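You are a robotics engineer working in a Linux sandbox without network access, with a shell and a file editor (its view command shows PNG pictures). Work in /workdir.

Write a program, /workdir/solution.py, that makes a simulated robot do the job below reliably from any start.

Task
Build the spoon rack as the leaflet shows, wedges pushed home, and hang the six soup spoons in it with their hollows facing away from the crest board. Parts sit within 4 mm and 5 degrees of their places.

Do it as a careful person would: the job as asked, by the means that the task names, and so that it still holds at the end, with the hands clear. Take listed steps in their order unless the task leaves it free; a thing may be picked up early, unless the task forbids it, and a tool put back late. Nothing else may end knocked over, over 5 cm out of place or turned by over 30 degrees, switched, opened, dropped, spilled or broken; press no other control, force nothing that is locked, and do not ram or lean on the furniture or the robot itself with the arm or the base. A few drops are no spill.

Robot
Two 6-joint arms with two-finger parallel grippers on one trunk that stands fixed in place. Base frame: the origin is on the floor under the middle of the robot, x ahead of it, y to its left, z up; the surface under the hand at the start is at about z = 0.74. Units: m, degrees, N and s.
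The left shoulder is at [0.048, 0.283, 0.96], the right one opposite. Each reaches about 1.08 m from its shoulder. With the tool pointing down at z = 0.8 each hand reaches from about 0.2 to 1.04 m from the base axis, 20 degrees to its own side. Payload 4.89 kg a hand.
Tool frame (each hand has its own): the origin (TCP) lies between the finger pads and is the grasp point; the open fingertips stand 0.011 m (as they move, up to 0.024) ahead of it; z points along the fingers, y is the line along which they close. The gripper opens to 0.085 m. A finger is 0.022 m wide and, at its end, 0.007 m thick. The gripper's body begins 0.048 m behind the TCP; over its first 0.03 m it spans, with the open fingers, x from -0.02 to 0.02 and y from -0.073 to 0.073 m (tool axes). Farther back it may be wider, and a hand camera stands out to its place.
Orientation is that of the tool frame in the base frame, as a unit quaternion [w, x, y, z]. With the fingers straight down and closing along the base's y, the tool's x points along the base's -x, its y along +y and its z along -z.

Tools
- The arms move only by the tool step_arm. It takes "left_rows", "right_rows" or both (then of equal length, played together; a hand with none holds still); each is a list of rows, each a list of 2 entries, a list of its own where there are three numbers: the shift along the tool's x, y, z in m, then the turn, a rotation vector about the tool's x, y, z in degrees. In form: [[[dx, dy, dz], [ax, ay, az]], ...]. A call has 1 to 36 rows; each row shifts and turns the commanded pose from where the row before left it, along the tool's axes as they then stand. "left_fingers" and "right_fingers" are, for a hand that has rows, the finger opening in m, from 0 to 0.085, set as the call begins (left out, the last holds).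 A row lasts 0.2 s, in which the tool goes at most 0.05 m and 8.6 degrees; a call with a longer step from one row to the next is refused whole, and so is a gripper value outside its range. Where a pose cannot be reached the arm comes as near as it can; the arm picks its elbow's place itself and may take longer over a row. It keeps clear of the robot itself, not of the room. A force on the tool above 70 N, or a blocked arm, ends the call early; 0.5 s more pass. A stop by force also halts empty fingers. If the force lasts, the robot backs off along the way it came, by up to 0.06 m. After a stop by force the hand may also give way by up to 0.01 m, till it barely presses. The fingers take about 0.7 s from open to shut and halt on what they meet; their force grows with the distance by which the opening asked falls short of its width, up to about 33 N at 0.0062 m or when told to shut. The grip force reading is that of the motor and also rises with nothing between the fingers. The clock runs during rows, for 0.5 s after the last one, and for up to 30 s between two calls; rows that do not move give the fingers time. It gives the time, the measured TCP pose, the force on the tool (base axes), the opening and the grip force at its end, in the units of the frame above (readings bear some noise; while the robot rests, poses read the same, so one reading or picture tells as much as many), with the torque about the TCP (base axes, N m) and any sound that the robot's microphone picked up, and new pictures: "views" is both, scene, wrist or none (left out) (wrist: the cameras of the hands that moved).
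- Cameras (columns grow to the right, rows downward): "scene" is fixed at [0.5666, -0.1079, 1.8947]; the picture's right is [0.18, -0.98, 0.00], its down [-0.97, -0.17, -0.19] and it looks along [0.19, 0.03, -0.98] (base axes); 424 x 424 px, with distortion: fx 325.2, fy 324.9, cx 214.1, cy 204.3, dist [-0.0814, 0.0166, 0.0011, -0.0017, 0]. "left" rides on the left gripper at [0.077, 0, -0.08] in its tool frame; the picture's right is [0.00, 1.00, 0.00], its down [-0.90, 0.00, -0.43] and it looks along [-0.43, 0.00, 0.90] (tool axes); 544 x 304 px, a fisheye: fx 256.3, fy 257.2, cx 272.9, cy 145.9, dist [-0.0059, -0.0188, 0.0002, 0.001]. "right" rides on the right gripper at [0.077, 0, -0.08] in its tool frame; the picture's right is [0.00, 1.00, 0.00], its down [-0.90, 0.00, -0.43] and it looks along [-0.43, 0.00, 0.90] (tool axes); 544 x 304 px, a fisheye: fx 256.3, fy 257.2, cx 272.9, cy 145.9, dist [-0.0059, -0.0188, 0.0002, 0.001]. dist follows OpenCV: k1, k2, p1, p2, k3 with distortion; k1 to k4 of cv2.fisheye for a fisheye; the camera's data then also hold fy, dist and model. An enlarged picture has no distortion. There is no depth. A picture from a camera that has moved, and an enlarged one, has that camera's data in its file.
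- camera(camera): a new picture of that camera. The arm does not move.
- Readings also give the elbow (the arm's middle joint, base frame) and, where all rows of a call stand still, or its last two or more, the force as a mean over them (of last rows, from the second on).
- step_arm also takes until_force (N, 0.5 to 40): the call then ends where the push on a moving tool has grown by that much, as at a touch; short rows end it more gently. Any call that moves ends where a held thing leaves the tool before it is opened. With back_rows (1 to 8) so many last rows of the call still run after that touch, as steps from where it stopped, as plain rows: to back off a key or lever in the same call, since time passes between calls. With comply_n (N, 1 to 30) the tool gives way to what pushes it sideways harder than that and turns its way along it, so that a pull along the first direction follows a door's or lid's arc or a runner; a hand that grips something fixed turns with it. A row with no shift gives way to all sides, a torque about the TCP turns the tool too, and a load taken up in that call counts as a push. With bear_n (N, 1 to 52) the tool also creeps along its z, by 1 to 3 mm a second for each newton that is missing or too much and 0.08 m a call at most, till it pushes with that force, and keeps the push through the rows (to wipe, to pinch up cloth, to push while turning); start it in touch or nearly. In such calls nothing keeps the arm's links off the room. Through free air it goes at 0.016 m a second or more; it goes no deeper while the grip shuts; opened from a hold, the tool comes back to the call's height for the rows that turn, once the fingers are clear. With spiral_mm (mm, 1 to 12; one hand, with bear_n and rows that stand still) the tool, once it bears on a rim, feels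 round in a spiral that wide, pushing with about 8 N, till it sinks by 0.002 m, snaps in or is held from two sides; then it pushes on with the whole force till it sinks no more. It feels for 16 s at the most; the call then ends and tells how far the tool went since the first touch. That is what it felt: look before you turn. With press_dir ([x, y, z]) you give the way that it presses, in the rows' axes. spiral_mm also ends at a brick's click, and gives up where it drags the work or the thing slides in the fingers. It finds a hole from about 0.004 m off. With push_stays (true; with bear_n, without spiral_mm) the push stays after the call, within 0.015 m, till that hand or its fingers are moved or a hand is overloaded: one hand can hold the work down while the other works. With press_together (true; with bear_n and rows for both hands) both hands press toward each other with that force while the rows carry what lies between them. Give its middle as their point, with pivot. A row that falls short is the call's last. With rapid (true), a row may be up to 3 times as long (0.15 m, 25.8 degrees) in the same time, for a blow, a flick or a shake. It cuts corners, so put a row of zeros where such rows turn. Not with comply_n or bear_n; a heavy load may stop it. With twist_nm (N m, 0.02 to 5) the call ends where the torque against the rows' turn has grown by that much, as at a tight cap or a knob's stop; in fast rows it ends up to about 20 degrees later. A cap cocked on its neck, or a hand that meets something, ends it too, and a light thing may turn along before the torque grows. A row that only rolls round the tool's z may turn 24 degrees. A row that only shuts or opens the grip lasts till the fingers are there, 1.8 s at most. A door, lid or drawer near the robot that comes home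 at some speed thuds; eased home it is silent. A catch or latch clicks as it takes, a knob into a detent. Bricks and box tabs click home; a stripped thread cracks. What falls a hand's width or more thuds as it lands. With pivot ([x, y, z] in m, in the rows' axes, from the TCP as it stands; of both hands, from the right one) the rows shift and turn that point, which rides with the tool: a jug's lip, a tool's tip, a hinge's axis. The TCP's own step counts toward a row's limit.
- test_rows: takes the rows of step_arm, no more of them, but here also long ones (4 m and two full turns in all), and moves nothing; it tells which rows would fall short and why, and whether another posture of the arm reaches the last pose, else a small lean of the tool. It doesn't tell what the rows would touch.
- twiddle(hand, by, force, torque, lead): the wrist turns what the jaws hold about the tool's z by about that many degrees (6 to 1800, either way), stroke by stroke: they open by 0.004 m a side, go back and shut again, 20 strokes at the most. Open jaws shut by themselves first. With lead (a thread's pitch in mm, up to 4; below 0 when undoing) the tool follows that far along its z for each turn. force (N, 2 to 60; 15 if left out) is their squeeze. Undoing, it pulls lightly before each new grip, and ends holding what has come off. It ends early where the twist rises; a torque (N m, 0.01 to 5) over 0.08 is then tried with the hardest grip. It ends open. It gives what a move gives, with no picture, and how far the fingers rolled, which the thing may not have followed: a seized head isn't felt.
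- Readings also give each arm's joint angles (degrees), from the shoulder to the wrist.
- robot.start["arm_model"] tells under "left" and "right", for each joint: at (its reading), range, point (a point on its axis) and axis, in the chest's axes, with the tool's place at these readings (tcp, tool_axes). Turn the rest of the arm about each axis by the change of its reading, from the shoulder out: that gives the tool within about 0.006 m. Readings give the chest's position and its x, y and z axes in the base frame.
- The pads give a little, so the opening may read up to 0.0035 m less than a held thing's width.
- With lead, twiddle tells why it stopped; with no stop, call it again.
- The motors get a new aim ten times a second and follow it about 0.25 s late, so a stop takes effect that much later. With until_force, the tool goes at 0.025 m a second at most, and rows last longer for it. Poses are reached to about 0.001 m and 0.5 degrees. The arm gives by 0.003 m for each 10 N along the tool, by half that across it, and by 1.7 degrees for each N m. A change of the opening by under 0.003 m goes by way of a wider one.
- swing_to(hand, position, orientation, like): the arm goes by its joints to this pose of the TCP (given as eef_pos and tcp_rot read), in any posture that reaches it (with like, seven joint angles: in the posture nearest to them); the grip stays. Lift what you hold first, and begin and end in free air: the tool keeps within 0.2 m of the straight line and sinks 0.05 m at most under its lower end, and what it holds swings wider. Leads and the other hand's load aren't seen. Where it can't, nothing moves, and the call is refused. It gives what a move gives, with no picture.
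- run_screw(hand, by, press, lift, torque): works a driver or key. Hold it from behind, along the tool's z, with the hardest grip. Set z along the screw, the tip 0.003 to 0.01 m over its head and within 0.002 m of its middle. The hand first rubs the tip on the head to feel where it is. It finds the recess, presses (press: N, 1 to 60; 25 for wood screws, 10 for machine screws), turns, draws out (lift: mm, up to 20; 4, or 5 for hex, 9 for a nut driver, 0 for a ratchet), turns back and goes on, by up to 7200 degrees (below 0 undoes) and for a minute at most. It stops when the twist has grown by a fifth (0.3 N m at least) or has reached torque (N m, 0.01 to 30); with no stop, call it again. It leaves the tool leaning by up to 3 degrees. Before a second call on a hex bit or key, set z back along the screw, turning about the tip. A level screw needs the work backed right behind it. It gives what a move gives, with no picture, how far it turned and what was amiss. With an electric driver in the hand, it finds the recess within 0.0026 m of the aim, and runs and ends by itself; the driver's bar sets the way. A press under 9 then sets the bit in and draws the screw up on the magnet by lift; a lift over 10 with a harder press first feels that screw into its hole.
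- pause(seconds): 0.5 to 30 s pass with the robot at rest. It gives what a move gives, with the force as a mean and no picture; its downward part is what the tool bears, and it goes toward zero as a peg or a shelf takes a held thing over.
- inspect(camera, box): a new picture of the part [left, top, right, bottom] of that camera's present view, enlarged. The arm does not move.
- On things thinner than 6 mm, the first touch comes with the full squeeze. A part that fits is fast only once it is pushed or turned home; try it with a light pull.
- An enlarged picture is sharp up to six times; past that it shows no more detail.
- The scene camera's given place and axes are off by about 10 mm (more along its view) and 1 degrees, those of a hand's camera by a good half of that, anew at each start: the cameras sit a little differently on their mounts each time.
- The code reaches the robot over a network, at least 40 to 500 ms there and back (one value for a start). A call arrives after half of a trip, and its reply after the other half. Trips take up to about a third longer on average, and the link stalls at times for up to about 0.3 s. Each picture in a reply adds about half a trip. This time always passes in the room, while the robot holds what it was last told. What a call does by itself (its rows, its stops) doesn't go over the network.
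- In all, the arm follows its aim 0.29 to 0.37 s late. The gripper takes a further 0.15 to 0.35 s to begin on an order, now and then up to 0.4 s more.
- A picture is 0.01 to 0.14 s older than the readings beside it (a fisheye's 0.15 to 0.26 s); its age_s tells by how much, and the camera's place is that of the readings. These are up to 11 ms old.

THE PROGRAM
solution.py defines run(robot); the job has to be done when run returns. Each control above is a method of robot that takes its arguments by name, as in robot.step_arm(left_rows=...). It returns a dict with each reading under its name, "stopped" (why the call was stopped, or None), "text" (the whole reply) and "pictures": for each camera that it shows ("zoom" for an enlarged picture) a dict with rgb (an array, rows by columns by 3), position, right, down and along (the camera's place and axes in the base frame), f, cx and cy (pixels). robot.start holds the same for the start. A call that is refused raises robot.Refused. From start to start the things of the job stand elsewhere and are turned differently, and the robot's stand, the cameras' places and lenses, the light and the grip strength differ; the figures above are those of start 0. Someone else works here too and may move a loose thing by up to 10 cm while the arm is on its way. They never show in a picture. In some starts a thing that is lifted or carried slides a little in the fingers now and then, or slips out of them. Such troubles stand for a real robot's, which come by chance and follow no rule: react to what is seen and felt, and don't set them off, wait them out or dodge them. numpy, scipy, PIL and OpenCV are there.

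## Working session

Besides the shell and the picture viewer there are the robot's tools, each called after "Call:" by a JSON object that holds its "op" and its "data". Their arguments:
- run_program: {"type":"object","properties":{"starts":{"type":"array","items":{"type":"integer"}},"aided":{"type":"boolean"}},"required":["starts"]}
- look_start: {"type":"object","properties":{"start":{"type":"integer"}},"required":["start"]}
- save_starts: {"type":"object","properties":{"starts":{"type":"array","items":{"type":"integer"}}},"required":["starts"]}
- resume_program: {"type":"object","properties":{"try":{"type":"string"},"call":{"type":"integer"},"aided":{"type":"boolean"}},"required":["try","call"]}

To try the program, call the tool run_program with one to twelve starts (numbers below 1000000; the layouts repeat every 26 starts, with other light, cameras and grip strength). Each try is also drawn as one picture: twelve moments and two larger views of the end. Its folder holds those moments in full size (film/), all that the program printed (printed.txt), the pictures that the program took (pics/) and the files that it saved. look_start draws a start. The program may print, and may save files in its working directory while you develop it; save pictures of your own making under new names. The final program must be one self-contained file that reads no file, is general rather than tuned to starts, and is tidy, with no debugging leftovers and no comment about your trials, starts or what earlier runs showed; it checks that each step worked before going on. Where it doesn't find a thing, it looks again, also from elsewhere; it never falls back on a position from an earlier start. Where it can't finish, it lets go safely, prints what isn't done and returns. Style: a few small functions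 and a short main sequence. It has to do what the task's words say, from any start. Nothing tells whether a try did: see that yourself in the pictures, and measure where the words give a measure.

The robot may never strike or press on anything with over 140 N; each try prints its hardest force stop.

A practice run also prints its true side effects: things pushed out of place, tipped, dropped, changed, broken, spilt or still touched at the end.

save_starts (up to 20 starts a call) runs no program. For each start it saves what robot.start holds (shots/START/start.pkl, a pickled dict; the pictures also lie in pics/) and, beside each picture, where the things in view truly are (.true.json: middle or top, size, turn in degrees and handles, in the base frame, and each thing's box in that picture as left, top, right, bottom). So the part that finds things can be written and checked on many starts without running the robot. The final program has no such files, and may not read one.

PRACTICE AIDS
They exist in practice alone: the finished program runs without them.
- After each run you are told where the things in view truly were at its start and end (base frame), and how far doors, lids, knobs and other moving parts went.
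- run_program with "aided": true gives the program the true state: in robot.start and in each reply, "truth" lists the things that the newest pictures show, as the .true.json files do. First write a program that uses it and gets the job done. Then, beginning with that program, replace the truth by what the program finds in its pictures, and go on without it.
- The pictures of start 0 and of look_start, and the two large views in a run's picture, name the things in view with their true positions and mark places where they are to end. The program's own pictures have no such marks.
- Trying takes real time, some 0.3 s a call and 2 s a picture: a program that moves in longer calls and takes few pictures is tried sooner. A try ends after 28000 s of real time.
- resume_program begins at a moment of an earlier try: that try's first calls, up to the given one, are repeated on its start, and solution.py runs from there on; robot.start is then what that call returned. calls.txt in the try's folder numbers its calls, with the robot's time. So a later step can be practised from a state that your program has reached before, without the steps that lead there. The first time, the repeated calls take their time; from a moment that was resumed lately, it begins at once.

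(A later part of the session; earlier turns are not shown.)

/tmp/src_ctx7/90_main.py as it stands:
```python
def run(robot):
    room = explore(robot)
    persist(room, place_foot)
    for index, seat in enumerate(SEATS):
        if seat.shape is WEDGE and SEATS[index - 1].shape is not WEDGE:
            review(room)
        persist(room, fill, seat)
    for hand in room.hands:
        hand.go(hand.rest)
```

```bash
cd /workdir && cat src/60_plans.py src/70_survey.py
```

```text
# ---------------------------------------------------------------- how to hold a part and where to put it

class Grip:
    """A way to hold a part: the fingers come from above and close along the part's axis "across" at a spot.

    With lying, the spot lies under the part and the fingertips stay just above it. Fingers that are twisted about z or
    banked about x turn the part as they shut, so that the tool's pose in the part's frame goes from pose to hold.
    A rough grip only serves to move a part aside.
    """

    def __init__(self, spot, across, width, spare, lean, sign, twist, bank, lying, rough, cost):
        along, (cosine, sine, _), middle = np.cross(across, Z), heading(lean), np.array(spot) * (1, 1, 0)
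        z = along * sine - Z * cosine
        tip = along * 13 * sine * abs(sine) + Z * (1 + 11 * abs(sine)) if lying else 13 * z
        self.hold = frame(spot + tip - z * fingertip(width), sign * across, z)
        self.pose = pose(*middle, rz=twist) @ pose(rx=bank) @ pose(*-middle) @ self.hold
        self.width, self.bank, self.rough = width, bank, rough
        self.opening = min(width / heading(twist)[0] + 24 * abs(np.tan(np.radians(twist))) + spare, 85)
        self.cost = cost + (lean / 57) ** 2 + (twist / 25) ** 2 + (bank / 16) ** 2 + rough


def grips(spots, across, width, spare, leans, twists=(0,), banks=(0,), lying=True, rough=False, far=np.inf):
    """All grips at these spots; a spot costs more the farther it is from the first, 1 at the distance far."""
    return [Grip(spot, across, width, spare, *angles, lying, rough, (norm(np.subtract(spot, spots[0])) / far) ** 2)
            for spot, *angles in itertools.product(spots, leans, (1, -1), twists, banks)]


def rough_grips(*places):
    """Rough grips, deep and shallow, across a part that lies along x: for each x, the width there and the most bank."""
    found = []
    for x, width, most in places:
        found += grips([(x, 0, -6)], Y, width, 12, ROUGH_LEANS, (0, -25, 25, -50, 50), rough=True)
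        found += grips([(x, 0, -6), (x, 0, -3.5)], Y, width, 9, range(-48, 49, 16), (0, -25, 25),
                       range(-most, most + 1, 12), rough=True, far=2) if most else []
    return found


class Grips:
    """Those of some grips that clear the part itself, with their numbers as arrays.

    bulks holds the balls that fill each gripper, open and as its fingertips come together.
    """

    def __init__(self, shape, candidates):
        self.each = []
        for grip in candidates:
            balls = placed(grip.pose, gripper_balls(grip.opening))
            if (Thing(shape, pose()).distance(balls[:, :3]) - balls[:, 3]).min() > (0.5 if shape is FOOT else 2):
                self.each.append(grip)
        self.poses, self.holds, self.costs, self.banks, self.rough = (
            np.array([getattr(grip, name) for grip in self.each]) for name in ("pose", "hold", "cost", "bank", "rough"))
        shut = np.array([gripper_balls(grip.width + 2) for grip in self.each])
        self.bulks = np.hstack([[gripper_balls(grip.opening) for grip in self.each], shut[:, shut[0, :, 3] < 4]])


LEANS, ROUGH_LEANS = range(-70, 71, 10), (-60, -52, -45, -40, -33, -24, -12, 0, 12, 24, 33, 40, 45, 52, 60)
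GRIPS = {shape: Grips(shape, candidates) for shape, candidates in (
    (FOOT, grips([(x, 0, -7) for x in (-115.15, 115.15)], X, 19.7, 4.8, (-16, -8, 0, 8, 16))),
    (SIDE, grips([(0, 14.5, 132), (0, -2, 124), (0, -34, 76)], X, 10, 24, LEANS, lying=False, far=90)),
    (SHELF, grips([(x, 0, -6) for x in (0, -22, 22, -45, 45, -70, 70)], Y, 44, 14, LEANS, far=60)),
    (CREST, grips([(x, 0, 70 - abs(x) / 8) for x in (0, -20, 20, -40, 40, -60, 60, -80, 80)], Y, 8, 24, LEANS,
                  lying=False, far=60)),
    (WEDGE, grips([(-20, 0, -5)], Y, 13, 16, range(0, 51, 10)) + rough_grips((-12, 13, 0), (12, 10, 0))
     + grips([(0, 0, -6)], X, 48, 14, ROUGH_LEANS, range(-24, 25, 8), rough=True)),
    (LONG_SPOON, grips([(46, 0, -6)], Y, 25, 16, range(-10, 41, 10))
     + rough_grips((44, 25, 12), (72, 18, 24), (100, 15, 24), (130, 16, 24))),
    (SHORT_SPOON, grips([(33, 0, -6)], Y, 25, 14, range(-10, 41, 10))
     + rough_grips((34, 24, 12), (60, 17, 24), (88, 15, 24))))}


class Seat:
    """A place in the rack: the part's pose there, and the direction it comes from.

    It is let go short of that pose, after it has gone in by depth or has met this force. pecks lists the shifts, along
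    the fingers' pads and across them, at which the opening is felt for.
    """

    def __init__(self, name, shape, where, out, depth, short=0, force=10):
        self.name, self.shape, self.pose, self.out, self.depth = name, shape, where, out, depth
        self.release, self.force, self.beyond = shifted(where, out * short), force, 0 if short else 5
        self.stage = out * (depth + 28) + Z * 12 * (shape is WEDGE)
        along, across = [(a, 0) for a in (2, -2, 4, -4, 6, -6)], [(0, a) for a in (1.4, -1.4, 2.8, -2.8)]
        order = (along[:2] + across + along[2:] if shape.bowl else across[:2] + along + across[2:])
        self.pecks = [(0, 0)] + (across if shape is WEDGE else order)


def hanging(x, y, z):
    return frame((x, y - 1, z), X, -Y)


SEATS = ([Seat("a side", SIDE, pose(x), Z, 20) for x in (SPAN, -SPAN)]
         + [Seat("the lower shelf", SHELF, pose(0, LOW_Y, 94), Z, 35),
            Seat("the upper shelf", SHELF, pose(0, HIGH_Y, 144), Z, 35)]
         + [Seat("a wedge", WEDGE, pose(end * 98.5, y, z, rz=90 + 90 * end), end * X, 23, 7.5, 3)
            for y, z in ((LOW_Y, 106), (HIGH_Y, 156)) for end in (1, -1)]
         + [Seat("the crest board", CREST, pose(0, CREST_Y, 150), Z, 40)]
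         + [Seat("a long spoon", LONG_SPOON, hanging(x, HIGH_Y, 205), Z, 81, 11, 3) for x in (0, 55, -55)]
         + [Seat("a short spoon", SHORT_SPOON, hanging(x, LOW_Y, 138.5), Z, 53, 11, 3) for x in (0, 55, -55)])


def strains(room, things, shape, tools, lift, wanted=True):
    """How hard it is to come to these tool poses (by place and grip) and to lift a part off there.

    The costs are given by place, hand and grip, and are infinite for what is impossible or not wanted.
    """
    costs = np.full((len(tools), 2, tools.shape[1]), np.inf)
    for index, hand in enumerate(room.hands):
        place, grip = np.nonzero(np.broadcast_to(wanted, costs.shape)[:, index] & hand.lens.calibrated)
        tool = tools[place, grip]
        joints = hand.joints(np.stack([tool, shifted(tool, 4 * Z), tool @ pose(z=-BACK), shifted(tool, lift)], 1))
        slack = hand.slack(joints).min(-1)
        place, grip, joints, slack = (array[slack > 0] for array in (place, grip, joints, slack))
        gaps = hand.clearance(joints, GRIPS[shape].bulks[grip, None], things)
        cost = (np.maximum(20 - slack, 0) / 10) ** 2 + np.maximum((0, 5, 15, 15) - gaps, 0) @ (0, 0.5, 0.1, 0.1)
        costs[place, index, grip] = np.where((gaps > (0.2, 0.2, 6, 6)).all(1), cost, np.inf)
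    return costs


def taking(room, things, thing):
    """The cost of taking a thing up from among these things, by hand and grip; a bank may only offset its roll."""
    known, others = GRIPS[thing.shape], [other for other in things if other is not thing]
    held = np.array([[hand.load is thing and grip is hand.grasp for grip in known.each] for hand in room.hands])
    if held.any():
        return np.where(held, 0, np.inf)
    tools, rolled = thing.pose @ known.poses, roll(thing.pose)
    tried = sum(8 * np.exp(-remoteness(tools, miss) / 40) for miss in room.misses)
    wanted = abs(known.banks + rolled) + abs(known.banks) < abs(rolled) + 8
    return known.costs + tried + strains(room, others, thing.shape, tools[None], LIFT, wanted)[0]


def seating(room, things, seat, site, wanted=True):
    """The cost of putting a part in its seat with the foot at this site, by the part's turn, hand and grip."""
    known = GRIPS[seat.shape]
    tools = np.array([site @ seat.release @ turn @ known.holds for turn in seat.shape.turns])
    return strains(room, things, seat.shape, tools, site[:3, :3] @ seat.stage, wanted & ~known.rough)


def floor_plan(room, things, clutter=True):
    """The distance on the bench to these things, and to the clutter and the edges of the working area."""
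    taken = room.layers[-1][0].values < 0
    taken[:-CORNER[1] // CELL] = taken[:, :-CORNER[0] // CELL] = taken[-1] = taken[:, -1] = True
    taken = np.uint8(taken & clutter)
    for thing in things:
        outline = (carry(inv(room.bench) @ thing.pose, thing.shape.balls[:, :3])[:, :2] - CORNER) / CELL
        cv2.fillConvexPoly(taken, cv2.convexHull(np.int32(np.rint(outline))), 1)
    return Field(taken > 0, CORNER, CELL)


def floor_gaps(room, plan, shape, places):
    """The least distance in a floor plan for a part at each of these places."""
    local, points = inv(room.bench) @ places, [*shape.balls[::2, :3], shape.centre]
    return functools.reduce(np.minimum, (plan(local[..., :2, :3] @ point + local[..., :2, 3]) for point in points))


def free_spots(room, things, shape):
    """Poses at which a part can lie on the bench, and a cost for each that has little room around it."""
    draws = np.random.default_rng(0).uniform((30, 60, 0), (420, room.length, 360), (6000, 3))
    spots = np.array([room.bench @ pose(x, y, shape.thick / 2, rz=angle) for x, y, angle in draws])
    gaps = floor_gaps(room, floor_plan(room, things), shape, spots)
    return spots[gaps > 18][:700], np.maximum(36 - gaps[gaps > 18][:700], 0) / 8


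class Move:
    """A thing, the hand and the grip for it, and where it is to go: into a seat with a turn, or else to a spot."""

    def __init__(self, room, thing, costs, targets, seat=None):
        target, hand, grip = np.unravel_index(costs.argmin(), costs.shape)
        self.cost, self.thing, self.seat, self.target = costs.min(), thing, seat, targets[target]
        self.hand, self.grip = room.hands[hand], GRIPS[thing.shape].each[grip]


def direct_move(room, thing, seat):
    take = taking(room, room.things, thing) + (np.inf if thing.awry else 0)
    put = seating(room, room.without(thing), seat, room.rack[0].pose, np.isfinite(take))
    return Move(room, thing, take + put, thing.shape.turns, seat)


def relay_move(room, seat, things, thing):
    """A move to a free spot among these things from which the part can best go on to the seat."""
    known, others = GRIPS[thing.shape], [other for other in things if other is not thing]
    take, (spots, cramped) = taking(room, room.things, thing), free_spots(room, things, thing.shape)
    onward = known.costs + seating(room, others, seat, things[0].pose).min(0)
    handy = [np.isfinite(costs) & (costs <= np.sort(costs)[:, 11:12]) for costs in (take, onward)]
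    first = take + strains(room, others, thing.shape, spots[:, None] @ known.holds, LIFT, handy[0])
    second = onward + strains(room, others, thing.shape, spots[:, None] @ known.poses, LIFT, handy[1])
    astray = 20 + norm(spots[:, :3, 3] - carry(things[0].pose, -200 * Y), axis=1) / 50
    return Move(room, thing, first + (2 + cramped + np.minimum(second.min((1, 2)), astray))[:, None, None], spots)


def best_move(room, seat, *parts):
    """The easiest move that brings one of the parts into the seat or nearer to it; it may be impossible."""
    later = room.things + [Thing(seat.shape, room.rack[0].pose @ seat.pose)]
    now = {thing: min(taking(room, room.things, thing).min(), 20) for thing in parts}
    urgency = {thing: min(taking(room, later, thing).min(), 20) - now[thing] for thing in parts}
    moves = [direct_move(room, thing, seat) for thing in parts]
    if min(move.cost for move in moves) > 4 and seat.shape in LOOSE:
        thing = min(parts, key=now.get)
        moves.append(relay_move(room, seat, room.things, thing))
        moves[-1].cost += 3 * thing.relays
    return min(moves, key=lambda move: move.cost - urgency[move.thing])


def facing(room, where):
    """The foot's pose, end for end if need be, such that the rack will face the front of the bench."""
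    return max((where @ turn for turn in FOOT.turns), key=lambda site: site[:3, 1] @ room.bench[:3, 0])


def built(site, count=len(SEATS)):
    """The foot at a site and so many parts in their seats."""
    return [Thing(FOOT, site)] + [Thing(seat.shape, site @ seat.pose) for seat in SEATS[:count]]


def site_cost(room, site, takes, waiting):
    """How hard it is to build the rack at this site and to take up the waiting parts from beside it.

    takes gives the cost of taking up the sides and the crest.
    """
    around, total = [thing for thing in room.things if thing.shape in (STAND, LEAFLET, CREST)], 0
    for index, seat in sorted(enumerate(SEATS), key=lambda entry: entry[1].shape is not CREST):
        take = takes.get(seat.shape, GRIPS[seat.shape].costs)
        total += (take + seating(room, built(site, index) + around, seat, site, take < take.min() + 5)).min() ** 2
        if np.isinf(total):
            return total
    return total + sum(min(taking(room, built(site, 2 if thing.shape is SHELF else 4) + around, thing).min(), 12) ** 2
                       for thing in waiting)


class Drags:
    """The cheapest ways to drag the foot over the bench, on a grid of shifts and turns round its present pose."""

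    def __init__(self, room):
        self.room, foot = room, room.rack[0]
        steps = np.meshgrid(np.arange(-168, 90, 8), np.arange(-200, 201, 10), np.arange(-124, 125, 4), indexing="ij")
        self.places = np.zeros(steps[0].shape + (4, 4)) + [pose(rz=angle) @ foot.pose for angle in steps[2][0, 0]]
        self.places[..., :3, 3] = foot.pose[:3, 3] + np.stack(steps[:2], -1) @ room.bench[:3, :2].T
        start, small = (steps[0] == 0) & (steps[1] == 0) & (steps[2] == 0), small_things(room)
        gaps = floor_gaps(room, floor_plan(room, room.without(foot, *small)), FOOT, self.places)
        free = gaps >= min(gaps[start][0], 6)
        reached = np.zeros_like(free)
        for hand, grip in itertools.product(room.hands, GRIPS[FOOT].poses):
            reached[free & ~reached] = hand.slack(hand.joints(self.places[free & ~reached] @ grip)) > 4
        free &= reached
        tolls = np.where(free, 1 + np.maximum(16 - gaps, 0) / 4, np.inf)
        tolls[free] += 5 * (floor_gaps(room, floor_plan(room, small, False), FOOT, self.places[free]) < 8)
        self.costs, self.roomy = np.where(start, 0, np.inf), gaps > 9
        for _ in range(70):
            self.costs = np.minimum(self.costs, ndimage.minimum_filter(self.costs, 3) + tolls)

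    def sites(self):
        """Cells with the foot pulled as near as it will come, at various turns and places along the bench."""
        cells = np.argwhere(np.isfinite(self.costs) & self.roomy)
        local = inv(self.room.bench) @ self.places[tuple(cells.T)]
        turns = np.degrees(np.arcsin(local[:, 0, 0] * np.sign(local[:, 1, 0])))
        order = np.argsort(local[:, 0, 3] + 0.3 * self.costs[tuple(cells.T)])
        groups = np.rint(np.c_[turns / 10, local[:, 1, 3] / 30])[order]
        first = np.unique(groups, axis=0, return_index=True)[1]
        return [tuple(cell) for cell in cells[order[np.sort(first[abs(groups[first, 0]) < 5])]][:40]]

    def way(self, cell):
        """The foot's poses from the present one to that of a cell."""
        cells, costs = [np.array(cell)], np.pad(self.costs, 1, constant_values=np.inf)
        steps = np.array(sorted(itertools.product((-1, 0, 1), repeat=3), key=norm))
        while self.costs[tuple(cells[-1])] > 0:
            cells.append(cells[-1] + steps[np.argmin(costs[tuple((cells[-1] + 1 + steps).T)])])
        return self.places[tuple(np.array(cells[::-1]).T)]


def small_things(room):
    return [thing for thing in room.things if thing.shape in SMALL and not thing.seat]


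def way_to_site(room):
    """The foot's poses on the way to a site where all seats can be reached; just one if it lies well."""
    takes = {shape: np.max([taking(room, room.things, thing) for thing in room.things if thing.shape is shape], 0)
             for shape in (SIDE, CREST)}
    waiting = [thing for thing in room.things
               if thing.shape is SHELF or thing.shape is WEDGE and np.isinf(taking(room, room.things, thing).min())]
    present = site_cost(room, facing(room, room.rack[0].pose), takes, waiting)
    if present > 12:
        drags = Drags(room)
        costs = {cell: site_cost(room, facing(room, drags.places[cell]), takes, waiting) + drags.costs[cell] / 10
                 for cell in drags.sites()}
        cell = min(costs, key=costs.get, default=None)
        if cell and costs[cell] + 4 < present:
            return drags.way(cell)
    return room.rack[0].pose[None]
# ---------------------------------------------------------------- finding things

CELL, CORNER = 2, np.array([-40, -40])
LEVEL = (7, 7, 0.01, 0.01, 0.01, 2.5)
# For each shape: its outline's height over the bench, how far a first guess may be off, and the merit that it needs.
GUESSES = {FOOT: (22, UNCALIBRATED, 1.3), STAND: (27, LEVEL, 1.05), LEAFLET_HEM: (1, LEVEL, 0.9),
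           SHELF: (22, (4, 4, 6, 2, 3, 2), 0.9), WEDGE: (12, (4, 4, 1, 1, 1, 5), 1.25),
           LONG_SPOON: (22, (4, 4, 6, 10, 5, 3), 1.1), SHORT_SPOON: (22, (4, 4, 6, 10, 6, 4), 1.1),
           **dict.fromkeys(RESTS, (6, (1.5, 1.5, 0.01, 0.01, 0.01, 1.5), 0.8))}
LOOSE = {SHELF: 2, LONG_SPOON: 3, SHORT_SPOON: 3, **dict.fromkeys(RESTS, 1), WEDGE: 4}
UNDERLAYS = (*RESTS, *RESTS.values())


def find_bench(views, within):
    """The bench's frame, from the green area that the views show within this distance."""
    points = lattice((-200, -1500), (1900, 1700), 5, BENCH)
    green = np.zeros(points.shape[:2], bool)
    for view in views:
        near = norm(points - view.eye, axis=-1) < within
        green |= (sample(view.usable * view.likeness("bench"), view.pixels(points)) > 0.6) & near
    green = ndimage.binary_opening(green, np.ones((4, 4)))
    if green.sum() < 4000:
        raise Trouble("the bench is not in view")
    labels = ndimage.label(ndimage.binary_dilation(green, iterations=20))[0] * green
    spots = points[labels == np.argmax(np.bincount(labels[green]))]
    hull = spots[spatial.ConvexHull(spots[:, :2]).vertices]
    turn = pose(rz=min(np.arange(-90, 90, 0.5), key=lambda angle: np.ptp(hull @ heading(angle))))
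    return turn @ pose(*carry(inv(turn), hull).min(0))


def blanket(height, beyond=0):
    """A layer that covers the bench from this far to the left of its right edge."""
    return Field(np.pad(np.ones((160, 70), bool), 1), (-10, beyond - 10), 10), height


def overview(room, offset=0):
    """Views of the bench from high above."""
    spots = zip(itertools.cycle((150 + offset, 400 - offset)), range(150, 1051, 150))
    return [look_at(room.hands, carry(room.bench, (x, y, 0)), 430) for x, y in spots]


def bench_points(room, level):
    return carry(room.bench, lattice(CORNER, (700, room.length), CELL, level))


def variants(thing):
    """Poses that are easily mistaken for the thing's."""
    if thing.shape in (WEDGE, STAND, LEAFLET):
        return [thing.pose, thing.pose @ pose(rz=180)]
    if thing.shape.bowl:
        return [thing.pose] + [levelled(thing.pose) @ pose(rx=angle) for angle in (0, 22, -22, 44, -44)]
    return [thing.pose]


def afloat(room, thing):
    """How far a spoon seems to lie above the bench or rest that bears it; below zero if it seems sunk in."""
    points = carry(thing.pose, thing.shape.points)
    gaps = [other.distance(points).min() for other in room.things if other.shape in UNDERLAYS]
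    return min(gaps + [points[:, 2].min() - BENCH])


def best_fit(room, things, views, starts, spread, borne=False):
    """Fits things that lie together from each of several poses for the first of them; keeps the best fit.

    A fit's merit is its support; with borne, it is less if the fit leaves the thing afloat or sunk.
    """
    parts, fits = [inv(things[0].pose) @ thing.pose for thing in things], []
    for start in starts:
        for thing, part in zip(things, parts):
            thing.pose = start @ part
        fits.append(Fit(things, views, spread, room.things))
        fits[-1].merit = fits[-1].support - (0.04 * max(abs(afloat(room, things[0])) - 1.5, 0) if borne else 0)
    best = max(fits, key=lambda fit: fit.merit)
    best.place(best.state)
    return best


def nearest(views, thing, count):
    return sorted(views, key=lambda view: norm(view.eye - thing.centre))[:count]


def runs_on(image, x, y, angle):
    """From 0 to 1, how far a strip of walnut seems to run on past an end of a wedge that lies so in a plan view."""
    ends = ((x, y) + np.outer([-36, -31, 31, 36], heading(angle)[:2])) / CELL
    return abs(sample(image, ends.reshape(2, 2, 2))).mean(1).max()


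def guesses(room, shape, views):
    """Poses at which the views may show a thing of this shape that is not yet known, each with a score up to 1."""
    level = GUESSES[shape][0]
    image = plan_view(views, shape.material, bench_points(room, level), room.things)[0]
    if shape is STAND:
        green = plan_view(views, "bench", bench_points(room, 0), room.things)[1]
        image = np.where(green < 0, -1, np.sqrt((1 - green) * np.maximum(image, 0)))
    found = [(score - 0.4 * (runs_on(image, x, y, angle) if shape is WEDGE else 0),
              room.bench @ pose(*CORNER + (x, y), level - shape.thick / 2, rz=angle) @ pose(*-shape.centre))
             for score, x, y, angle in matches(shape, image, CELL)]
    return sorted(found, key=lambda guess: -guess[0])


def overlaps(room, thing):
    """Whether the thing would lie where a known one does."""
    spine = carry(thing.pose, (thing.shape.balls[:, :3] + thing.shape.centre) / 2)
    return any((other.distance(spine) < 2).mean() > 0.15 for other in room.things)


def discover(room, shape, views, count):
    """Adds up to count things of this shape to the room, with what goes with them; returns those added."""
    found, added = [], []
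    for score, where in guesses(room, shape, views)[:count + 4] if count > 0 else []:
        things = [Thing(part, where @ offset) for part, offset in GROUPS.get(shape, [(shape, pose())])]
        starts = [where] if shape.bowl else variants(things[0])
        fit = best_fit(room, things, nearest(views, things[0], 1 if shape is FOOT else 3), starts, GUESSES[shape][1])
        found.append((score + fit.support, things))
    for merit, things in sorted(found, key=lambda entry: -entry[0]):
        if merit > GUESSES[shape][2] and count and (shape in RESTS or not overlaps(room, things[0])):
            room.things, added, count = room.things + things, added + things, count - 1
    return added


def insist(room, shape, views):
    """Finds the one thing of this shape, with more views if need be."""
    for offset in (120, 250, None):
        things = discover(room, shape, views, 1)
        if things or offset is None:
            break
        views += overview(room, offset)
    if not things:
        raise Trouble(f"the {shape.name} was not found")
    return things


def working_length(room, views):
    """How far from the bench's right edge the first large thing to the left of the stand lies."""
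    green = plan_view(views, "bench", bench_points(room, 0), room.things)[1]
    solid = ndimage.binary_opening((green[:, 30:280] >= 0) & (green[:, 30:280] < 0.3), np.ones((12, 30)))
    places = CORNER[1] + CELL * np.flatnonzero(solid.any(1))
    return min(places[places > carry(inv(room.bench), room.stock[0].centre)[1] + 130], default=room.length) - 5


def take_stock(room, views):
    """Finds the parts that lie about, and the rests and other clutter under and between them."""
    room.things = [thing for thing in room.things
                   if thing.seat or thing in room.loads() or thing.shape not in (*LOOSE, *UNDERLAYS)]
    for shape, count in LOOSE.items():
        discover(room, shape, views, count - sum(thing.shape is shape for thing in room.things))
    points, low = bench_points(room, 12), [thing for thing in room.things if thing.shape in SMALL + UNDERLAYS]
    walnut = plan_view(views, "walnut", points, room.without(*low))[0]
    clutter = ndimage.binary_opening(abs(walnut) > 0.5, np.ones((3, 3)))
    for thing in low + room.rack + room.stock:
        clutter &= thing.distance(points) > (12 if thing.shape in UNDERLAYS else 7)
    room.layers = [blanket(130, room.length), (Field(clutter, CORNER, CELL), 11)]


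def explore(room, pictures):
    """Finds the bench and all that is on it, and calibrates the hand cameras on the way."""
    views = [View(pictures["scene"], Lens(pictures["scene"]))] + [hand.view(pictures[hand.name]) for hand in room.hands]
    room.bench, room.layers = find_bench(views, 3000), [blanket(265)]
    for hand in room.hands:
        hand.withdraw()
    views = overview(room)
    room.rack = insist(room, FOOT, views)
    calibrate(views, room.rack[0])
    room.bench = find_bench(views, 800)
    room.stock = insist(room, STAND, views)
    insist(room, LEAFLET_HEM, views)
    room.length = working_length(room, views)
    room.layers, close = [blanket(130, room.length), blanket(45)], []
    for hand in room.hands:
        if len(vantages(hand, room.rack[0].centre, 250, [], 0)) > 5:
            for _ in range(5):
                close.append(look_at([hand], room.rack[0].centre, 250, [v for v in close if v.lens is hand.lens], 75))
    calibrate(views + close, room.rack[0])
    room.bench, room.wall = find_bench(views, 800), 30
    Fit(room.stock, nearest(views + close, room.stock[0], 5), LEVEL, room.things)
    take_stock(room, views)
```

```bash
cd /workdir && cat src/80_tasks.py src/90_main.py dev/debug.py dev/sum.py
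```

```text
# ---------------------------------------------------------------- handling a part

def fit_loose(room, thing, views, starts, spread):
    """Fits a loose part; one that seems to lie level on the bench or on a rest's rails is laid quite flat there."""
    spoon = thing.shape.bowl > 0
    fit = best_fit(room, [thing], views, starts, spread, spoon)
    height = thing.shape.thick / 2 + 14 * (spoon and thing.centre[2] > BENCH + 16)
    favour = 0.2 - 0.02 * abs(thing.centre[2] - BENCH - height) - 0.008 * tilt(thing.pose)
    if favour > 0.02:
        level = best_fit(room, [thing], views, [flat(thing.pose, height)], np.array(LEVEL) / 4, spoon)
        fit = level if level.merit + favour > fit.merit else fit
        fit.place(fit.state)
    if spoon:
        thing.pose = shifted(thing.pose, -Z * np.clip(afloat(room, thing), -1.5, 2))
    thing.awry = spoon and abs(roll(thing.pose)) > 12
    return fit


def locate(room, thing, hands):
    """Looks at a thing from two sides and corrects its pose; returns the views."""
    views, known = [], thing.pose
    for _ in range(2):
        views.append(look_at(hands, thing.centre, 130 + thing.shape.radius, views))
    if thing in room.rack:
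        fit = Fit(room.rack, views, LEVEL, room.things)
    elif thing in room.stock:
        Fit(room.stocked(), views, LEVEL, room.things)
        known, fit = thing.pose, Fit([thing], views, (0.5, 0.5, 0.3, 0.3, 0.3, 0.3), room.things)
    else:
        for base, rails in zip(room.things, room.things[1:]):
            if base.shape in RESTS and base.distance(thing.centre) < 100:
                Fit([base, rails], views, GUESSES[base.shape][1], room.things)
        fit = fit_loose(room, thing, views, variants(thing), GUESSES[thing.shape][1])
    if fit.support < (0.42 if thing.shape.bowl else 0.5):
        thing.pose = known
        raise Trouble(f"the {thing.shape.name} is not where it was")
    return views


def grasp(room, move, views):
    """Shuts the fingers on a thing, after a last look from close by."""
    hand, thing, grip = move.hand, move.thing, move.grip
    hand.go(thing.pose @ grip.pose @ pose(z=-BACK), grip.opening)
    view = hand.look()
    last = Fit([Thing(thing.shape, thing.pose)], [view], (1, 1, 1, 0.7, 0.7, 0.7), room.without(thing))
    if last.seen > 10 and last.support < 0.3:
        raise Trouble(f"the {thing.shape.name} has been moved")
    if thing in room.rack:
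        Fit([thing], views + [view], np.array(LEVEL) / 6, room.things)
    elif thing not in room.stock:
        fit_loose(room, thing, views + [view], [thing.pose], [1.5] * 6)
    goal = thing.pose @ grip.pose
    hand.settle(goal @ pose(z=-14), 0.5 if thing.shape is FOOT else 1, pose(z=20))
    if not hand.shift(goal[:3, 2] * 14, 3, until_force=5):
        hand.settle(goal, 1, pose(z=20))
    miss = numbers(inv(goal) @ hand.tool)
    if miss[2] > -3.5:
        hand.grip(0)
    if miss[2] <= -3.5 or not -5 < hand.width - grip.width < (9 if grip.rough else 4):
        room.misses.append(goal)
        hand.release(grip.opening)
        raise Trouble(f"the fingers did not get hold of the {thing.shape.name}")
    hand.load, hand.grasp, hand.hold = thing, grip, inv(grip.hold @ pose(miss[0], 0, miss[2], ry=miss[4]))
    thing.origin, thing.awry = thing.pose, thing.awry or grip.rough


def take(room, plan, move):
    """Takes a thing up, unless it is held already; plan gives the move anew once the thing has been looked at."""
    thing, views = move.thing, []
    if thing not in room.loads():
        views = locate(room, thing, [move.hand] if np.isfinite(move.cost) else room.working())
        move = plan(thing)
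    if np.isinf(move.cost):
        raise Trouble(f"no grip brings the {thing.shape.name} nearer to its place")
    if views:
        grasp(room, move, views)
        move.hand.shift(LIFT, 6)
    return move


def put_down(hand, target):
    """Lowers the load at a pose till it is borne, and lets go."""
    thing, goal = hand.load, target @ inv(hand.hold)
    hand.go(shifted(goal, LIFT))
    hand.shift(-12 * Z)
    hand.shift(Z * (goal[2, 3] - hand.tool[2, 3] - 2), 2, until_force=3)
    hand.release(hand.grasp.width + 22)
    thing.pose, thing.awry, thing.relays = target, False, thing.relays + 1


def check_hold(room, hand, view):
    """Corrects the load's pose in the hand from a view of it; a board seen edge on must clearly have slid."""
    thing, fits = hand.load, []
    for spread in ((2, 0.4, 2, 1.5, 2.5, 1.5), (5, 0.6, 5, 2, 9, 2)):
        thing.pose = hand.tool @ hand.hold
        fits.append(Fit([thing], [view], spread, room.things, hand.tool))
    fit = fits[1] if fits[1].support > fits[0].support + 0.12 else fits[0]
    fit.place(fit.state)
    if fit.support > 0.5 and (thing.shape in LOOSE or norm(fit.state) > 4):
        hand.hold = inv(hand.tool) @ thing.pose
    thing.pose = hand.tool @ hand.hold


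def check_rack(room, views, spread):
    """Corrects the rack's pose from views of it."""
    boards = [thing for thing in room.rack if thing.shape not in SMALL]
    fit = Fit(boards, views, np.array(LEVEL) * spread / LEVEL[0], room.things)
    if fit.seen > 30 and fit.support < 0.33:
        fit.place(np.zeros(6))
        raise Trouble("the rack is not where it was")
    for thing in room.rack:
        thing.pose = thing.pose if thing in boards else fit.motion @ thing.pose


def seated_tool(room, move, hold, shift):
    """The tool's pose with the move's part, so held, at this shift from where it is to be let go."""
    return room.rack[0].pose @ pose(*shift) @ move.seat.release @ move.target @ inv(hold)


def peck(room, move, along, across):
    """Pushes the load at its seat's opening, shifted so far along and across the pads; tells whether it went in."""
    hand, seat = move.hand, move.seat
    goal, out = seated_tool(room, move, hand.hold, 0 * Z), room.rack[0].pose[:3, :3] @ seat.out
    aside = 3 * Z if seat.shape is WEDGE else np.cross(goal[:3, 1], out) * along
    points = carry(hand.hold, seat.shape.balls[:, :3])
    lead = points @ goal[:3, :3].T @ out
    tip = pose(*points[lead < lead.min() + 1].mean(0))
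    hand.settle(shifted(goal, out * (seat.depth + 7) + aside + goal[:3, 1] * across), tip=tip)
    if seat.shape is WEDGE:
        hand.shift(-6 * Z, 0.5, until_force=1.5)
    hand.shift(-out * (seat.depth + 7 + seat.beyond), 2, until_force=seat.force)
    left = (hand.tool - goal)[:3, 3] @ out
    if left > 8:
        hand.shift(out * (seat.depth + 12 - left), 6)
    return left <= 8


def insert(room, move):
    """Brings the load into its seat, feeling for the opening if it does not go in at once, and lets go."""
    hand, thing, seat = move.hand, move.thing, move.seat
    hand.go(seated_tool(room, move, hand.hold, seat.stage))
    for index, shifts in enumerate(seat.pecks):
        if index % 4 == 0 or seat.shape is SHELF:
            view = hand.look()
            check_hold(room, hand, view)
            check_rack(room, [view], 1.5)
        if peck(room, move, *shifts):
            break
    else:
        hand.shift(room.rack[0].pose[:3, :3] @ (seat.stage - seat.out * (seat.depth + 12)))
        thing.awry = seat.shape in LOOSE
        raise Trouble(f"{seat.name} did not go in")
    hand.load, thing.pose, thing.seat = None, room.rack[0].pose @ seat.pose @ move.target, seat
    room.rack.append(thing)
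    if seat.shape is WEDGE:
        hand.grip(move.grip.width + 10)
        push_home(room, move, 27)
    else:
        hand.release(move.grip.opening if seat.shape.bowl else move.grip.width + 10)


def push_home(room, move, distance):
    """Pushes on a part in its seat with the shut fingers, from this distance, till it is tight."""
    hand, out = move.hand, room.rack[0].pose[:3, :3] @ move.seat.out
    hand.settle(seated_tool(room, move, inv(move.grip.hold), distance * move.seat.out + 1.5 * Z), 1, pose(z=20))
    hand.grip(0)
    hand.shift(-distance * out, 1, until_force=4 if move.seat.shape is WEDGE else 20)
    hand.shift(12 * out, 4)
    hand.shift(-BACK * hand.aim[:3, 2], 10)


# ---------------------------------------------------------------- checking the work

def at_home(room, thing, views):
    """Whether a part is all the way in its seat, by these views and as many more as it takes to tell."""
    spread = (3, 3, 4, 6, 3, 3) if thing.shape.bowl else (4, 1, 1, 1, 1, 2) if thing.shape is WEDGE else (2, 2, 2, 1, 1, 1)
    for more in range(4):
        for _ in range(max(2 - len(views), more > 0)):
            views.append(look_at(room.working(), thing.centre, 230, views[-3:]))
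            check_rack(room, views[-2:], 3)
        pivot = shifted(room.rack[0].pose, thing.centre - room.rack[0].pose[:3, 3])
        fit = Fit([Thing(thing.shape, thing.pose)], views[-2:], spread, room.without(thing), pivot)
        home = thing.shape.bowl > 0 or fit.state[:3] @ thing.seat.out < 2.2
        if fit.support > 0.5 and (home and fit.seen > 35 or more > 1):
            return home
    room.rack.remove(thing)
    thing.pose, thing.seat = thing.origin, None
    raise Trouble(f"the {thing.shape.name} is not in its place")


def verify(room, thing, views):
    """Checks by eye that a part is in its seat, and pushes it home again if it stands out."""
    seat, distance = thing.seat, 34 if thing.shape is WEDGE else 70
    for _ in range(3):
        if at_home(room, thing, views):
            return
        costs = GRIPS[seat.shape].costs + seating(room, room.without(thing), seat, room.rack[0].pose)
        move = Move(room, thing, costs, seat.shape.turns, seat)
        if np.isfinite(move.cost):
            move.hand.go(seated_tool(room, move, inv(move.grip.hold), distance * seat.out + 25 * Z), 20)
            push_home(room, move, distance)
        views.clear()
    print(f"{seat.name} may not be quite home")


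def review(room, offset=0):
    """Looks the whole bench over again and finds the rack, the stand and the loose parts anew."""
    views = overview(room, offset)
    for group in (room.rack, room.stocked()):
        starts = [group[0].pose]
        if Fit(group, nearest(views, group[0], 4), LEVEL, room.things).support < 0.45:
            room.things = room.without(*group)
            starts += [where @ turn for _, where in guesses(room, group[0].shape, views)[:3] for turn in FOOT.turns]
            room.things += group
            best_fit(room, group, nearest(views, group[0], 4), starts, LEVEL)
    take_stock(room, views)


# ---------------------------------------------------------------- the steps of the job

def move_aside(room, thing, things):
    """Lays a small part down at a spot that is free among these things, if it can be got there."""
    plan = functools.partial(relay_move, room, next(seat for seat in SEATS if seat.shape is thing.shape), things)
    move = plan(thing)
    if np.isfinite(move.cost):
        move = take(room, plan, move)
        put_down(move.hand, move.target)


def drag(room, way):
    """Drags the foot along as much of the way as one grip on the strip beside a slot allows."""
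    foot, known = room.rack[0], GRIPS[FOOT]
    costs = np.maximum.accumulate(strains(room, room.without(foot), FOOT, way[:, None] @ known.poses, LIFT)) + known.costs
    count = np.isfinite(costs).any((1, 2)).sum()
    if count < 2:
        raise Trouble("the foot cannot be dragged")
    move = Move(room, foot, costs[count - 1:count], way[count - 1:])
    hand = move.hand
    grasp(room, move, locate(room, foot, [hand]))
    tools = [hand.aim, *way[1:count] @ inv(hand.hold) @ inv(hand.tool) @ hand.aim]
    hand.follow([tool for a, b in zip(tools, tools[1:]) for tool in between(a, b, 7, 2.5)])
    hand.release(move.grip.opening)
    locate(room, foot, [hand])


def place_foot(room):
    """Gets the foot to where all seats can be reached, with no small part in its way or shut in by the rack."""
    for _ in range(4):
        room.rack[0].pose = facing(room, room.rack[0].pose)
        way = way_to_site(room)
        passing = [Thing(FOOT, where) for where in way]
        things = built(facing(room, way[-1])) + passing + room.without(room.rack[0])
        swept = floor_plan(room, passing, False)
        for thing in sorted(small_things(room), key=lambda thing: thing not in room.loads()):
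            blocking = len(way) > 1 and floor_gaps(room, swept, thing.shape, thing.pose) < 8
            shut_in = taking(room, things, thing).min() > 3 + taking(room, room.things, thing).min()
            if blocking or shut_in or thing in room.loads():
                move_aside(room, thing, things)
        if len(way) == 1:
            break
        drag(room, way)
    room.rack[0].pose = facing(room, room.rack[0].pose)


def empty_seats(room, seats):
    return [seat for seat in seats if all(thing.seat is not seat for thing in room.rack)]


def fill(room, seat):
    """Brings a part into a seat, by way of free spots on the bench if need be."""
    for _ in range(4):
        parts = room.loads() or [thing for thing in room.things if thing.shape is seat.shape and not thing.seat]
        if not parts:
            raise Trouble(f"{seat.name} was not found")
        move = take(room, functools.partial(best_move, room, seat), best_move(room, seat, *parts))
        if move.seat:
            insert(room, move)
            return verify(room, move.thing, [move.hand.look()])
        put_down(move.hand, move.target)
    raise Trouble(f"{seat.name} could not be brought within reach")


def build(room, seats):
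    """Fills those of these seats that are empty, then checks all that is in the rack once more."""
    for seat in empty_seats(room, seats):
        fill(room, seat)
    views = []
    for thing in room.rack[1:]:
        verify(room, thing, views)


def persist(room, step, *arguments):
    """Does a step; after trouble, looks the bench over and takes the step up again, six times at most for one part."""
    setbacks = []
    while True:
        try:
            if setbacks:
                review(room, (0, 120, 250)[len(setbacks) % 3])
            return step(room, *arguments)
        except Trouble as trouble:
            setbacks.append(len(room.rack))
            if setbacks.count(len(room.rack)) > 6:
                raise
            print(f"{trouble}; looking again")


def finish(room):
    """Puts back what is still held, draws the hands clear and tells what is not done."""
    for hand in sorted(room.hands, key=Hand.resting):
        try:
            if hand.load:
                put_down(hand, hand.load.origin)
            hand.go(hand.rest)
        except (Trouble, hand.robot.Refused) as trouble:
            print(trouble)
    missing = [seat.name for seat in empty_seats(room, SEATS)]
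    print("not in the rack: " + ", ".join(missing) if missing else "the rack is built and the spoons hang in it")
def run(robot):
    room = Room(robot)
    try:
        explore(room, robot.start["pictures"])
        persist(room, place_foot)
        persist(room, build, SEATS[:4])
        persist(room, review)
        persist(room, build, SEATS[:8])
        persist(room, build, SEATS)
    except (Trouble, robot.Refused) as trouble:
        print("giving up:", trouble)
    finish(room)
import pickle, time as _time, traceback
np.set_printoptions(precision=1, suppress=True, linewidth=220)
LOG, PK = open("log.txt", "w"), open("log.pkl", "wb")
STATE = dict(room=None, calls=0, views=0)
def say(*a): LOG.write(" ".join(str(x) for x in a) + "\n"); LOG.flush()
def keep(**d): pickle.dump(d, PK); PK.flush()
SH = {"rack foot": FOOT, "rack side": SIDE, "rack shelf": SHELF, "wedge": WEDGE, "crest board": CREST, "short cherry soup spoon": SHORT_SPOON, "long ash soup spoon": LONG_SPOON}
def sname(shape): return shape.name + ("%d" % shape.high[1] if shape in UNDERLAYS else "")
def gname(g): return 'w%.0f at%s lean%.0f tw%.0f bank%d cam%s' % (g.width, (g.hold[:3, 3] + g.hold[:3, 2] * fingertip(g.width)).round().astype(int), tilt(g.hold @ pose(rx=180)), abs(numbers(g.pose @ inv(g.hold))[5]), g.bank, g.hold[:2, 0].round())
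_step = Hand.follow
def _logged(self, poses, opening=None, **options):
    STATE["room"] = self.room; STATE["calls"] += (len(poses) + 35) // 36
    try: return _step(self, poses, opening, **options)
    finally:
        if options.get("views") is None:
            say("    ", self.name[0], "#%d t%.0f" % (STATE["calls"], self.reply["time_s"]), "n%d" % len(poses), "" if opening is None else "open %.1f" % opening, options or "", "at", self.tool[:3, 3],
                "err", self.tool[:3, 3] - self.aim[:3, 3], "%.1f" % apart(self.tool, self.aim)[1], "F", self.force, "w%.1f" % self.width,
                (self.reply["stopped"] or "")[:70], [l for l in self.reply["text"].split("\n") if "out of reach" in l] or "", self.reply.get("sound") or "")
Hand.follow = _logged
_view = Hand.view
def _viewed(self, picture):
    view = _view(self, picture)
    view.truth = self.reply.get("truth"); view.index = STATE["views"]; STATE["views"] += 1
    keep(picture=dict(picture, rgb=cv2.imencode(".png", picture["rgb"])[1]), tcp=view.tool[:3, 3], hand=self.name, width=self.width, bench=self.lens.bench, error=self.lens.error, truth=view.truth,
         poses=[(sname(t.shape), t.pose) for t in self.room.things], load=self.load and self.room.things.index(self.load), frame=self.room.bench, length=self.room.length)
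    return view
Hand.view = _viewed
def true_of(thing, views):
    found = [t for v in views[-1:] for t in (getattr(v, "truth", None) or []) if SH.get(t["name"]) is thing.shape]
    if not found: return ""
    t = min(found, key=lambda t: norm(np.array(t["centre"]) * 1000 - thing.centre))
    turn = (t["yaw"] - yaw(thing.pose) + 90) % 180 - 90
    return "TRUE-belief %s yaw %.1f tilt %.0f/%.0f" % (np.array(t["centre"]) * 1000 - thing.centre, turn, t["tilt"], tilt(thing.pose))
_fit = Fit.__init__
def _fitted(self, things, views, *a, **k):
    _fit(self, things, views, *a, **k)
    if STATE.get("verbose"):
        t = things[0]
        say("   fit", t.shape.name + "+" * (len(things) > 1), [getattr(v, "index", -1) for v in views], "sup %.2f seen %.0f" % (self.support, self.seen), self.state, true_of(t, views),
            "roll %.0f afloat %.1f" % (roll(t.pose), afloat(STATE["room"], t)) if t.shape.bowl and tilt(t.pose) < 70 else "")
        keep(index=getattr(views[-1], "index", -1), fitted=[(sname(t.shape), t.pose) for t in things])
Fit.__init__ = _fitted
def _wrap(name, describe=lambda *a: "", verbose=None):
    inner = globals()[name]
    def outer(*a, **k):
        say("==" if name in ("fill", "place_foot", "review", "build") else " -", name, describe(*a), "#%d cpu%.0f" % (STATE["calls"], _time.process_time()))
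        before = STATE.get("verbose")
        if verbose is not None: STATE["verbose"] = verbose
        try: return inner(*a, **k)
        except Trouble as e:
            if name in ("build", "place_foot", "review"): say("!! TROUBLE", e)
            raise
        finally:
            STATE["verbose"] = before
            if name == "review": save_room(a[0], "room_review%d.pkl" % STATE["calls"]); say("  found", " ".join("%s%s" % (t.shape.name[:2], t.centre.round().astype(int)) for t in a[0].things if t.shape in LOOSE and not t.seat))
    globals()[name] = outer
_wrap("fill", lambda room, seat: "%d %s" % (SEATS.index(seat), seat.name), True)
_wrap("place_foot", verbose=True); _wrap("build", verbose=True); _wrap("review", verbose=False)
_wrap("locate", lambda room, thing, hand: "%s %s" % (thing.shape.name, thing.centre))
_wrap("grasp", lambda room, m, v: "%s %s %s cost %.1f %s" % (m.thing.shape.name, m.hand.name, gname(m.grip), m.cost, "to seat" if m.seat else "to %s" % numbers(m.target)[[0, 1, 5]]))
_wrap("verify", lambda room, t, v: t.shape.name); _wrap("peck", lambda room, m, a, b: "%s %s" % (a, b))
for _n in ("insert", "put_down", "drag", "push_home", "finish"): _wrap(_n)
def rack_truth(views, shape):
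    T = views and views[-1].truth or []
    foot = [t for t in T if t["name"] == "rack foot"]
    if not foot: return
    room = STATE["room"]; site = min((pose(*np.array(foot[0]["centre"]) * 1000 + 11 * Z, rz=foot[0]["yaw"] + a) for a in (0, 180)), key=lambda p: apart(p, room.rack[0].pose)[1])
    say("  TRUE rack:", " ".join("%s%s y%.0f t%.0f" % (t["name"].split()[-1][:2], carry(inv(site), np.array(t["centre"]) * 1000), (t["yaw"] - yaw(site) + 180) % 360 - 180, t["tilt"]) for t in T if SH.get(t["name"]) is shape and t["centre"][2] > 0.8 and abs(carry(inv(site), np.array(t["centre"]) * 1000)[0]) < 150))
_verify = verify
def verify(room, thing, views):
    try: return _verify(room, thing, views)
    finally: rack_truth(views, thing.shape)
def save_room(room, name):
    pickle.dump(dict(bench=room.bench, length=room.length, clutter=room.layers[1][0].values < 0, things=[(sname(t.shape), t.pose) for t in room.things], seats=[SEATS.index(t.seat) if t.seat else None for t in room.things], ready=[h.lens.calibrated for h in room.hands]), open(name, "wb"))
_explore = explore
def explore(room, pictures):
    _explore(room, pictures); save_room(room, "room.pkl")
    say("explored", [(t.shape.name[:2]) for t in room.things], [(h.lens.calibrated, h.lens.error) for h in room.hands])
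_run = run
def run(robot):
    try: _run(robot)
    except Exception as e:
        say("!! ENDED", traceback.format_exc()); print("ENDED", repr(e)[:200])
    finally: say("end cpu%.0f" % _time.process_time())
SKIP = set()
_empty = empty_seats
def empty_seats(room, seats): return [s for s in _empty(room, seats) if s not in SKIP]
def persist(room, step, *arguments):
    setbacks = []
    while True:
        try:
            if setbacks: review(room, (0, 120, 250)[len(setbacks) % 3])
            return step(room, *arguments)
        except Trouble as trouble:
            setbacks.append((len(room.rack), len(SKIP)))
            if setbacks.count(setbacks[-1]) > 3:
                seat = (empty_seats(room, arguments[0]) + [None])[0] if arguments else None
                if not seat or seat.shape not in SMALL or room.loads() or len(SKIP) > 1: raise
                SKIP.add(seat); say("!! SKIPPED", seat.name)
# compact summary of run logs: python dev/sum.py 017 [starts]
import sys,glob,re
for d in sorted(glob.glob('/workdir/runs/%s_start*'%sys.argv[1]),key=lambda d:int(d.split('start')[-1])):
    s=d.split('start')[-1]
    if sys.argv[2:] and s not in sys.argv[2:]: continue
    try: L=open(d+'/log.txt').read().split('\n')
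    except OSError: continue
    out=[]; ins=False; last={}; t=0
    for l in L:
        m=re.search(r' t(\d+) n',l); t=m.group(1) if m else t
        if l.startswith('== fill'): out.append(' '+l.split()[2]+':')
        elif l.startswith('== review'): out.append('(rev)')
        elif l.startswith(' - grasp'):
            m=re.search(r'(left|right) w(\d+).*lean(\d+) tw(\d+).*cost (\S+) to (seat)?',l); out.append('%s%s%s%s'%(m.group(1)[0].upper(),m.group(3),'t' if m.group(4)!='0' else '','' if m.group(6) else '>')); ins=False
        elif l.startswith(' - insert'): ins=True; k=0
        elif l.startswith(' - d') or l.startswith(' - verify'): ins=False
        elif ins and 'until_force' in l and "1.5}" not in l: k+=1; out.append('+' if k>1 else '')
        elif l.startswith('!!'): out.append('['+re.sub(r'\b(the|TROUBLE|cherry|ash|spoon) ?','',l[3:])[:38]+']')
        elif 'TRUE rack' in l:
            for p in re.findall(r'(\w\w)\[([^\]]*)\] y(\S+) t(\d+)',l):
                x,y,z=map(float,p[1].split()); last[p[0],round(x/50),round(y/25)]=(x,y,z,int(p[3]))
        if 'out of reach' in l and l.startswith('    '): out.append('{reach}')
        if 'thud' in l: out.append('{thud}')
    print(s,'t=%s'%t,''.join(out),L[-2][:12] if len(L)>1 else '')
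    print('    we',[(abs(v[0]),v[3]) for k,v in last.items() if k[0]=='we'],'sp',[(int(v[2]),v[3]-90) for k,v in last.items() if k[0]=='sp'])
```

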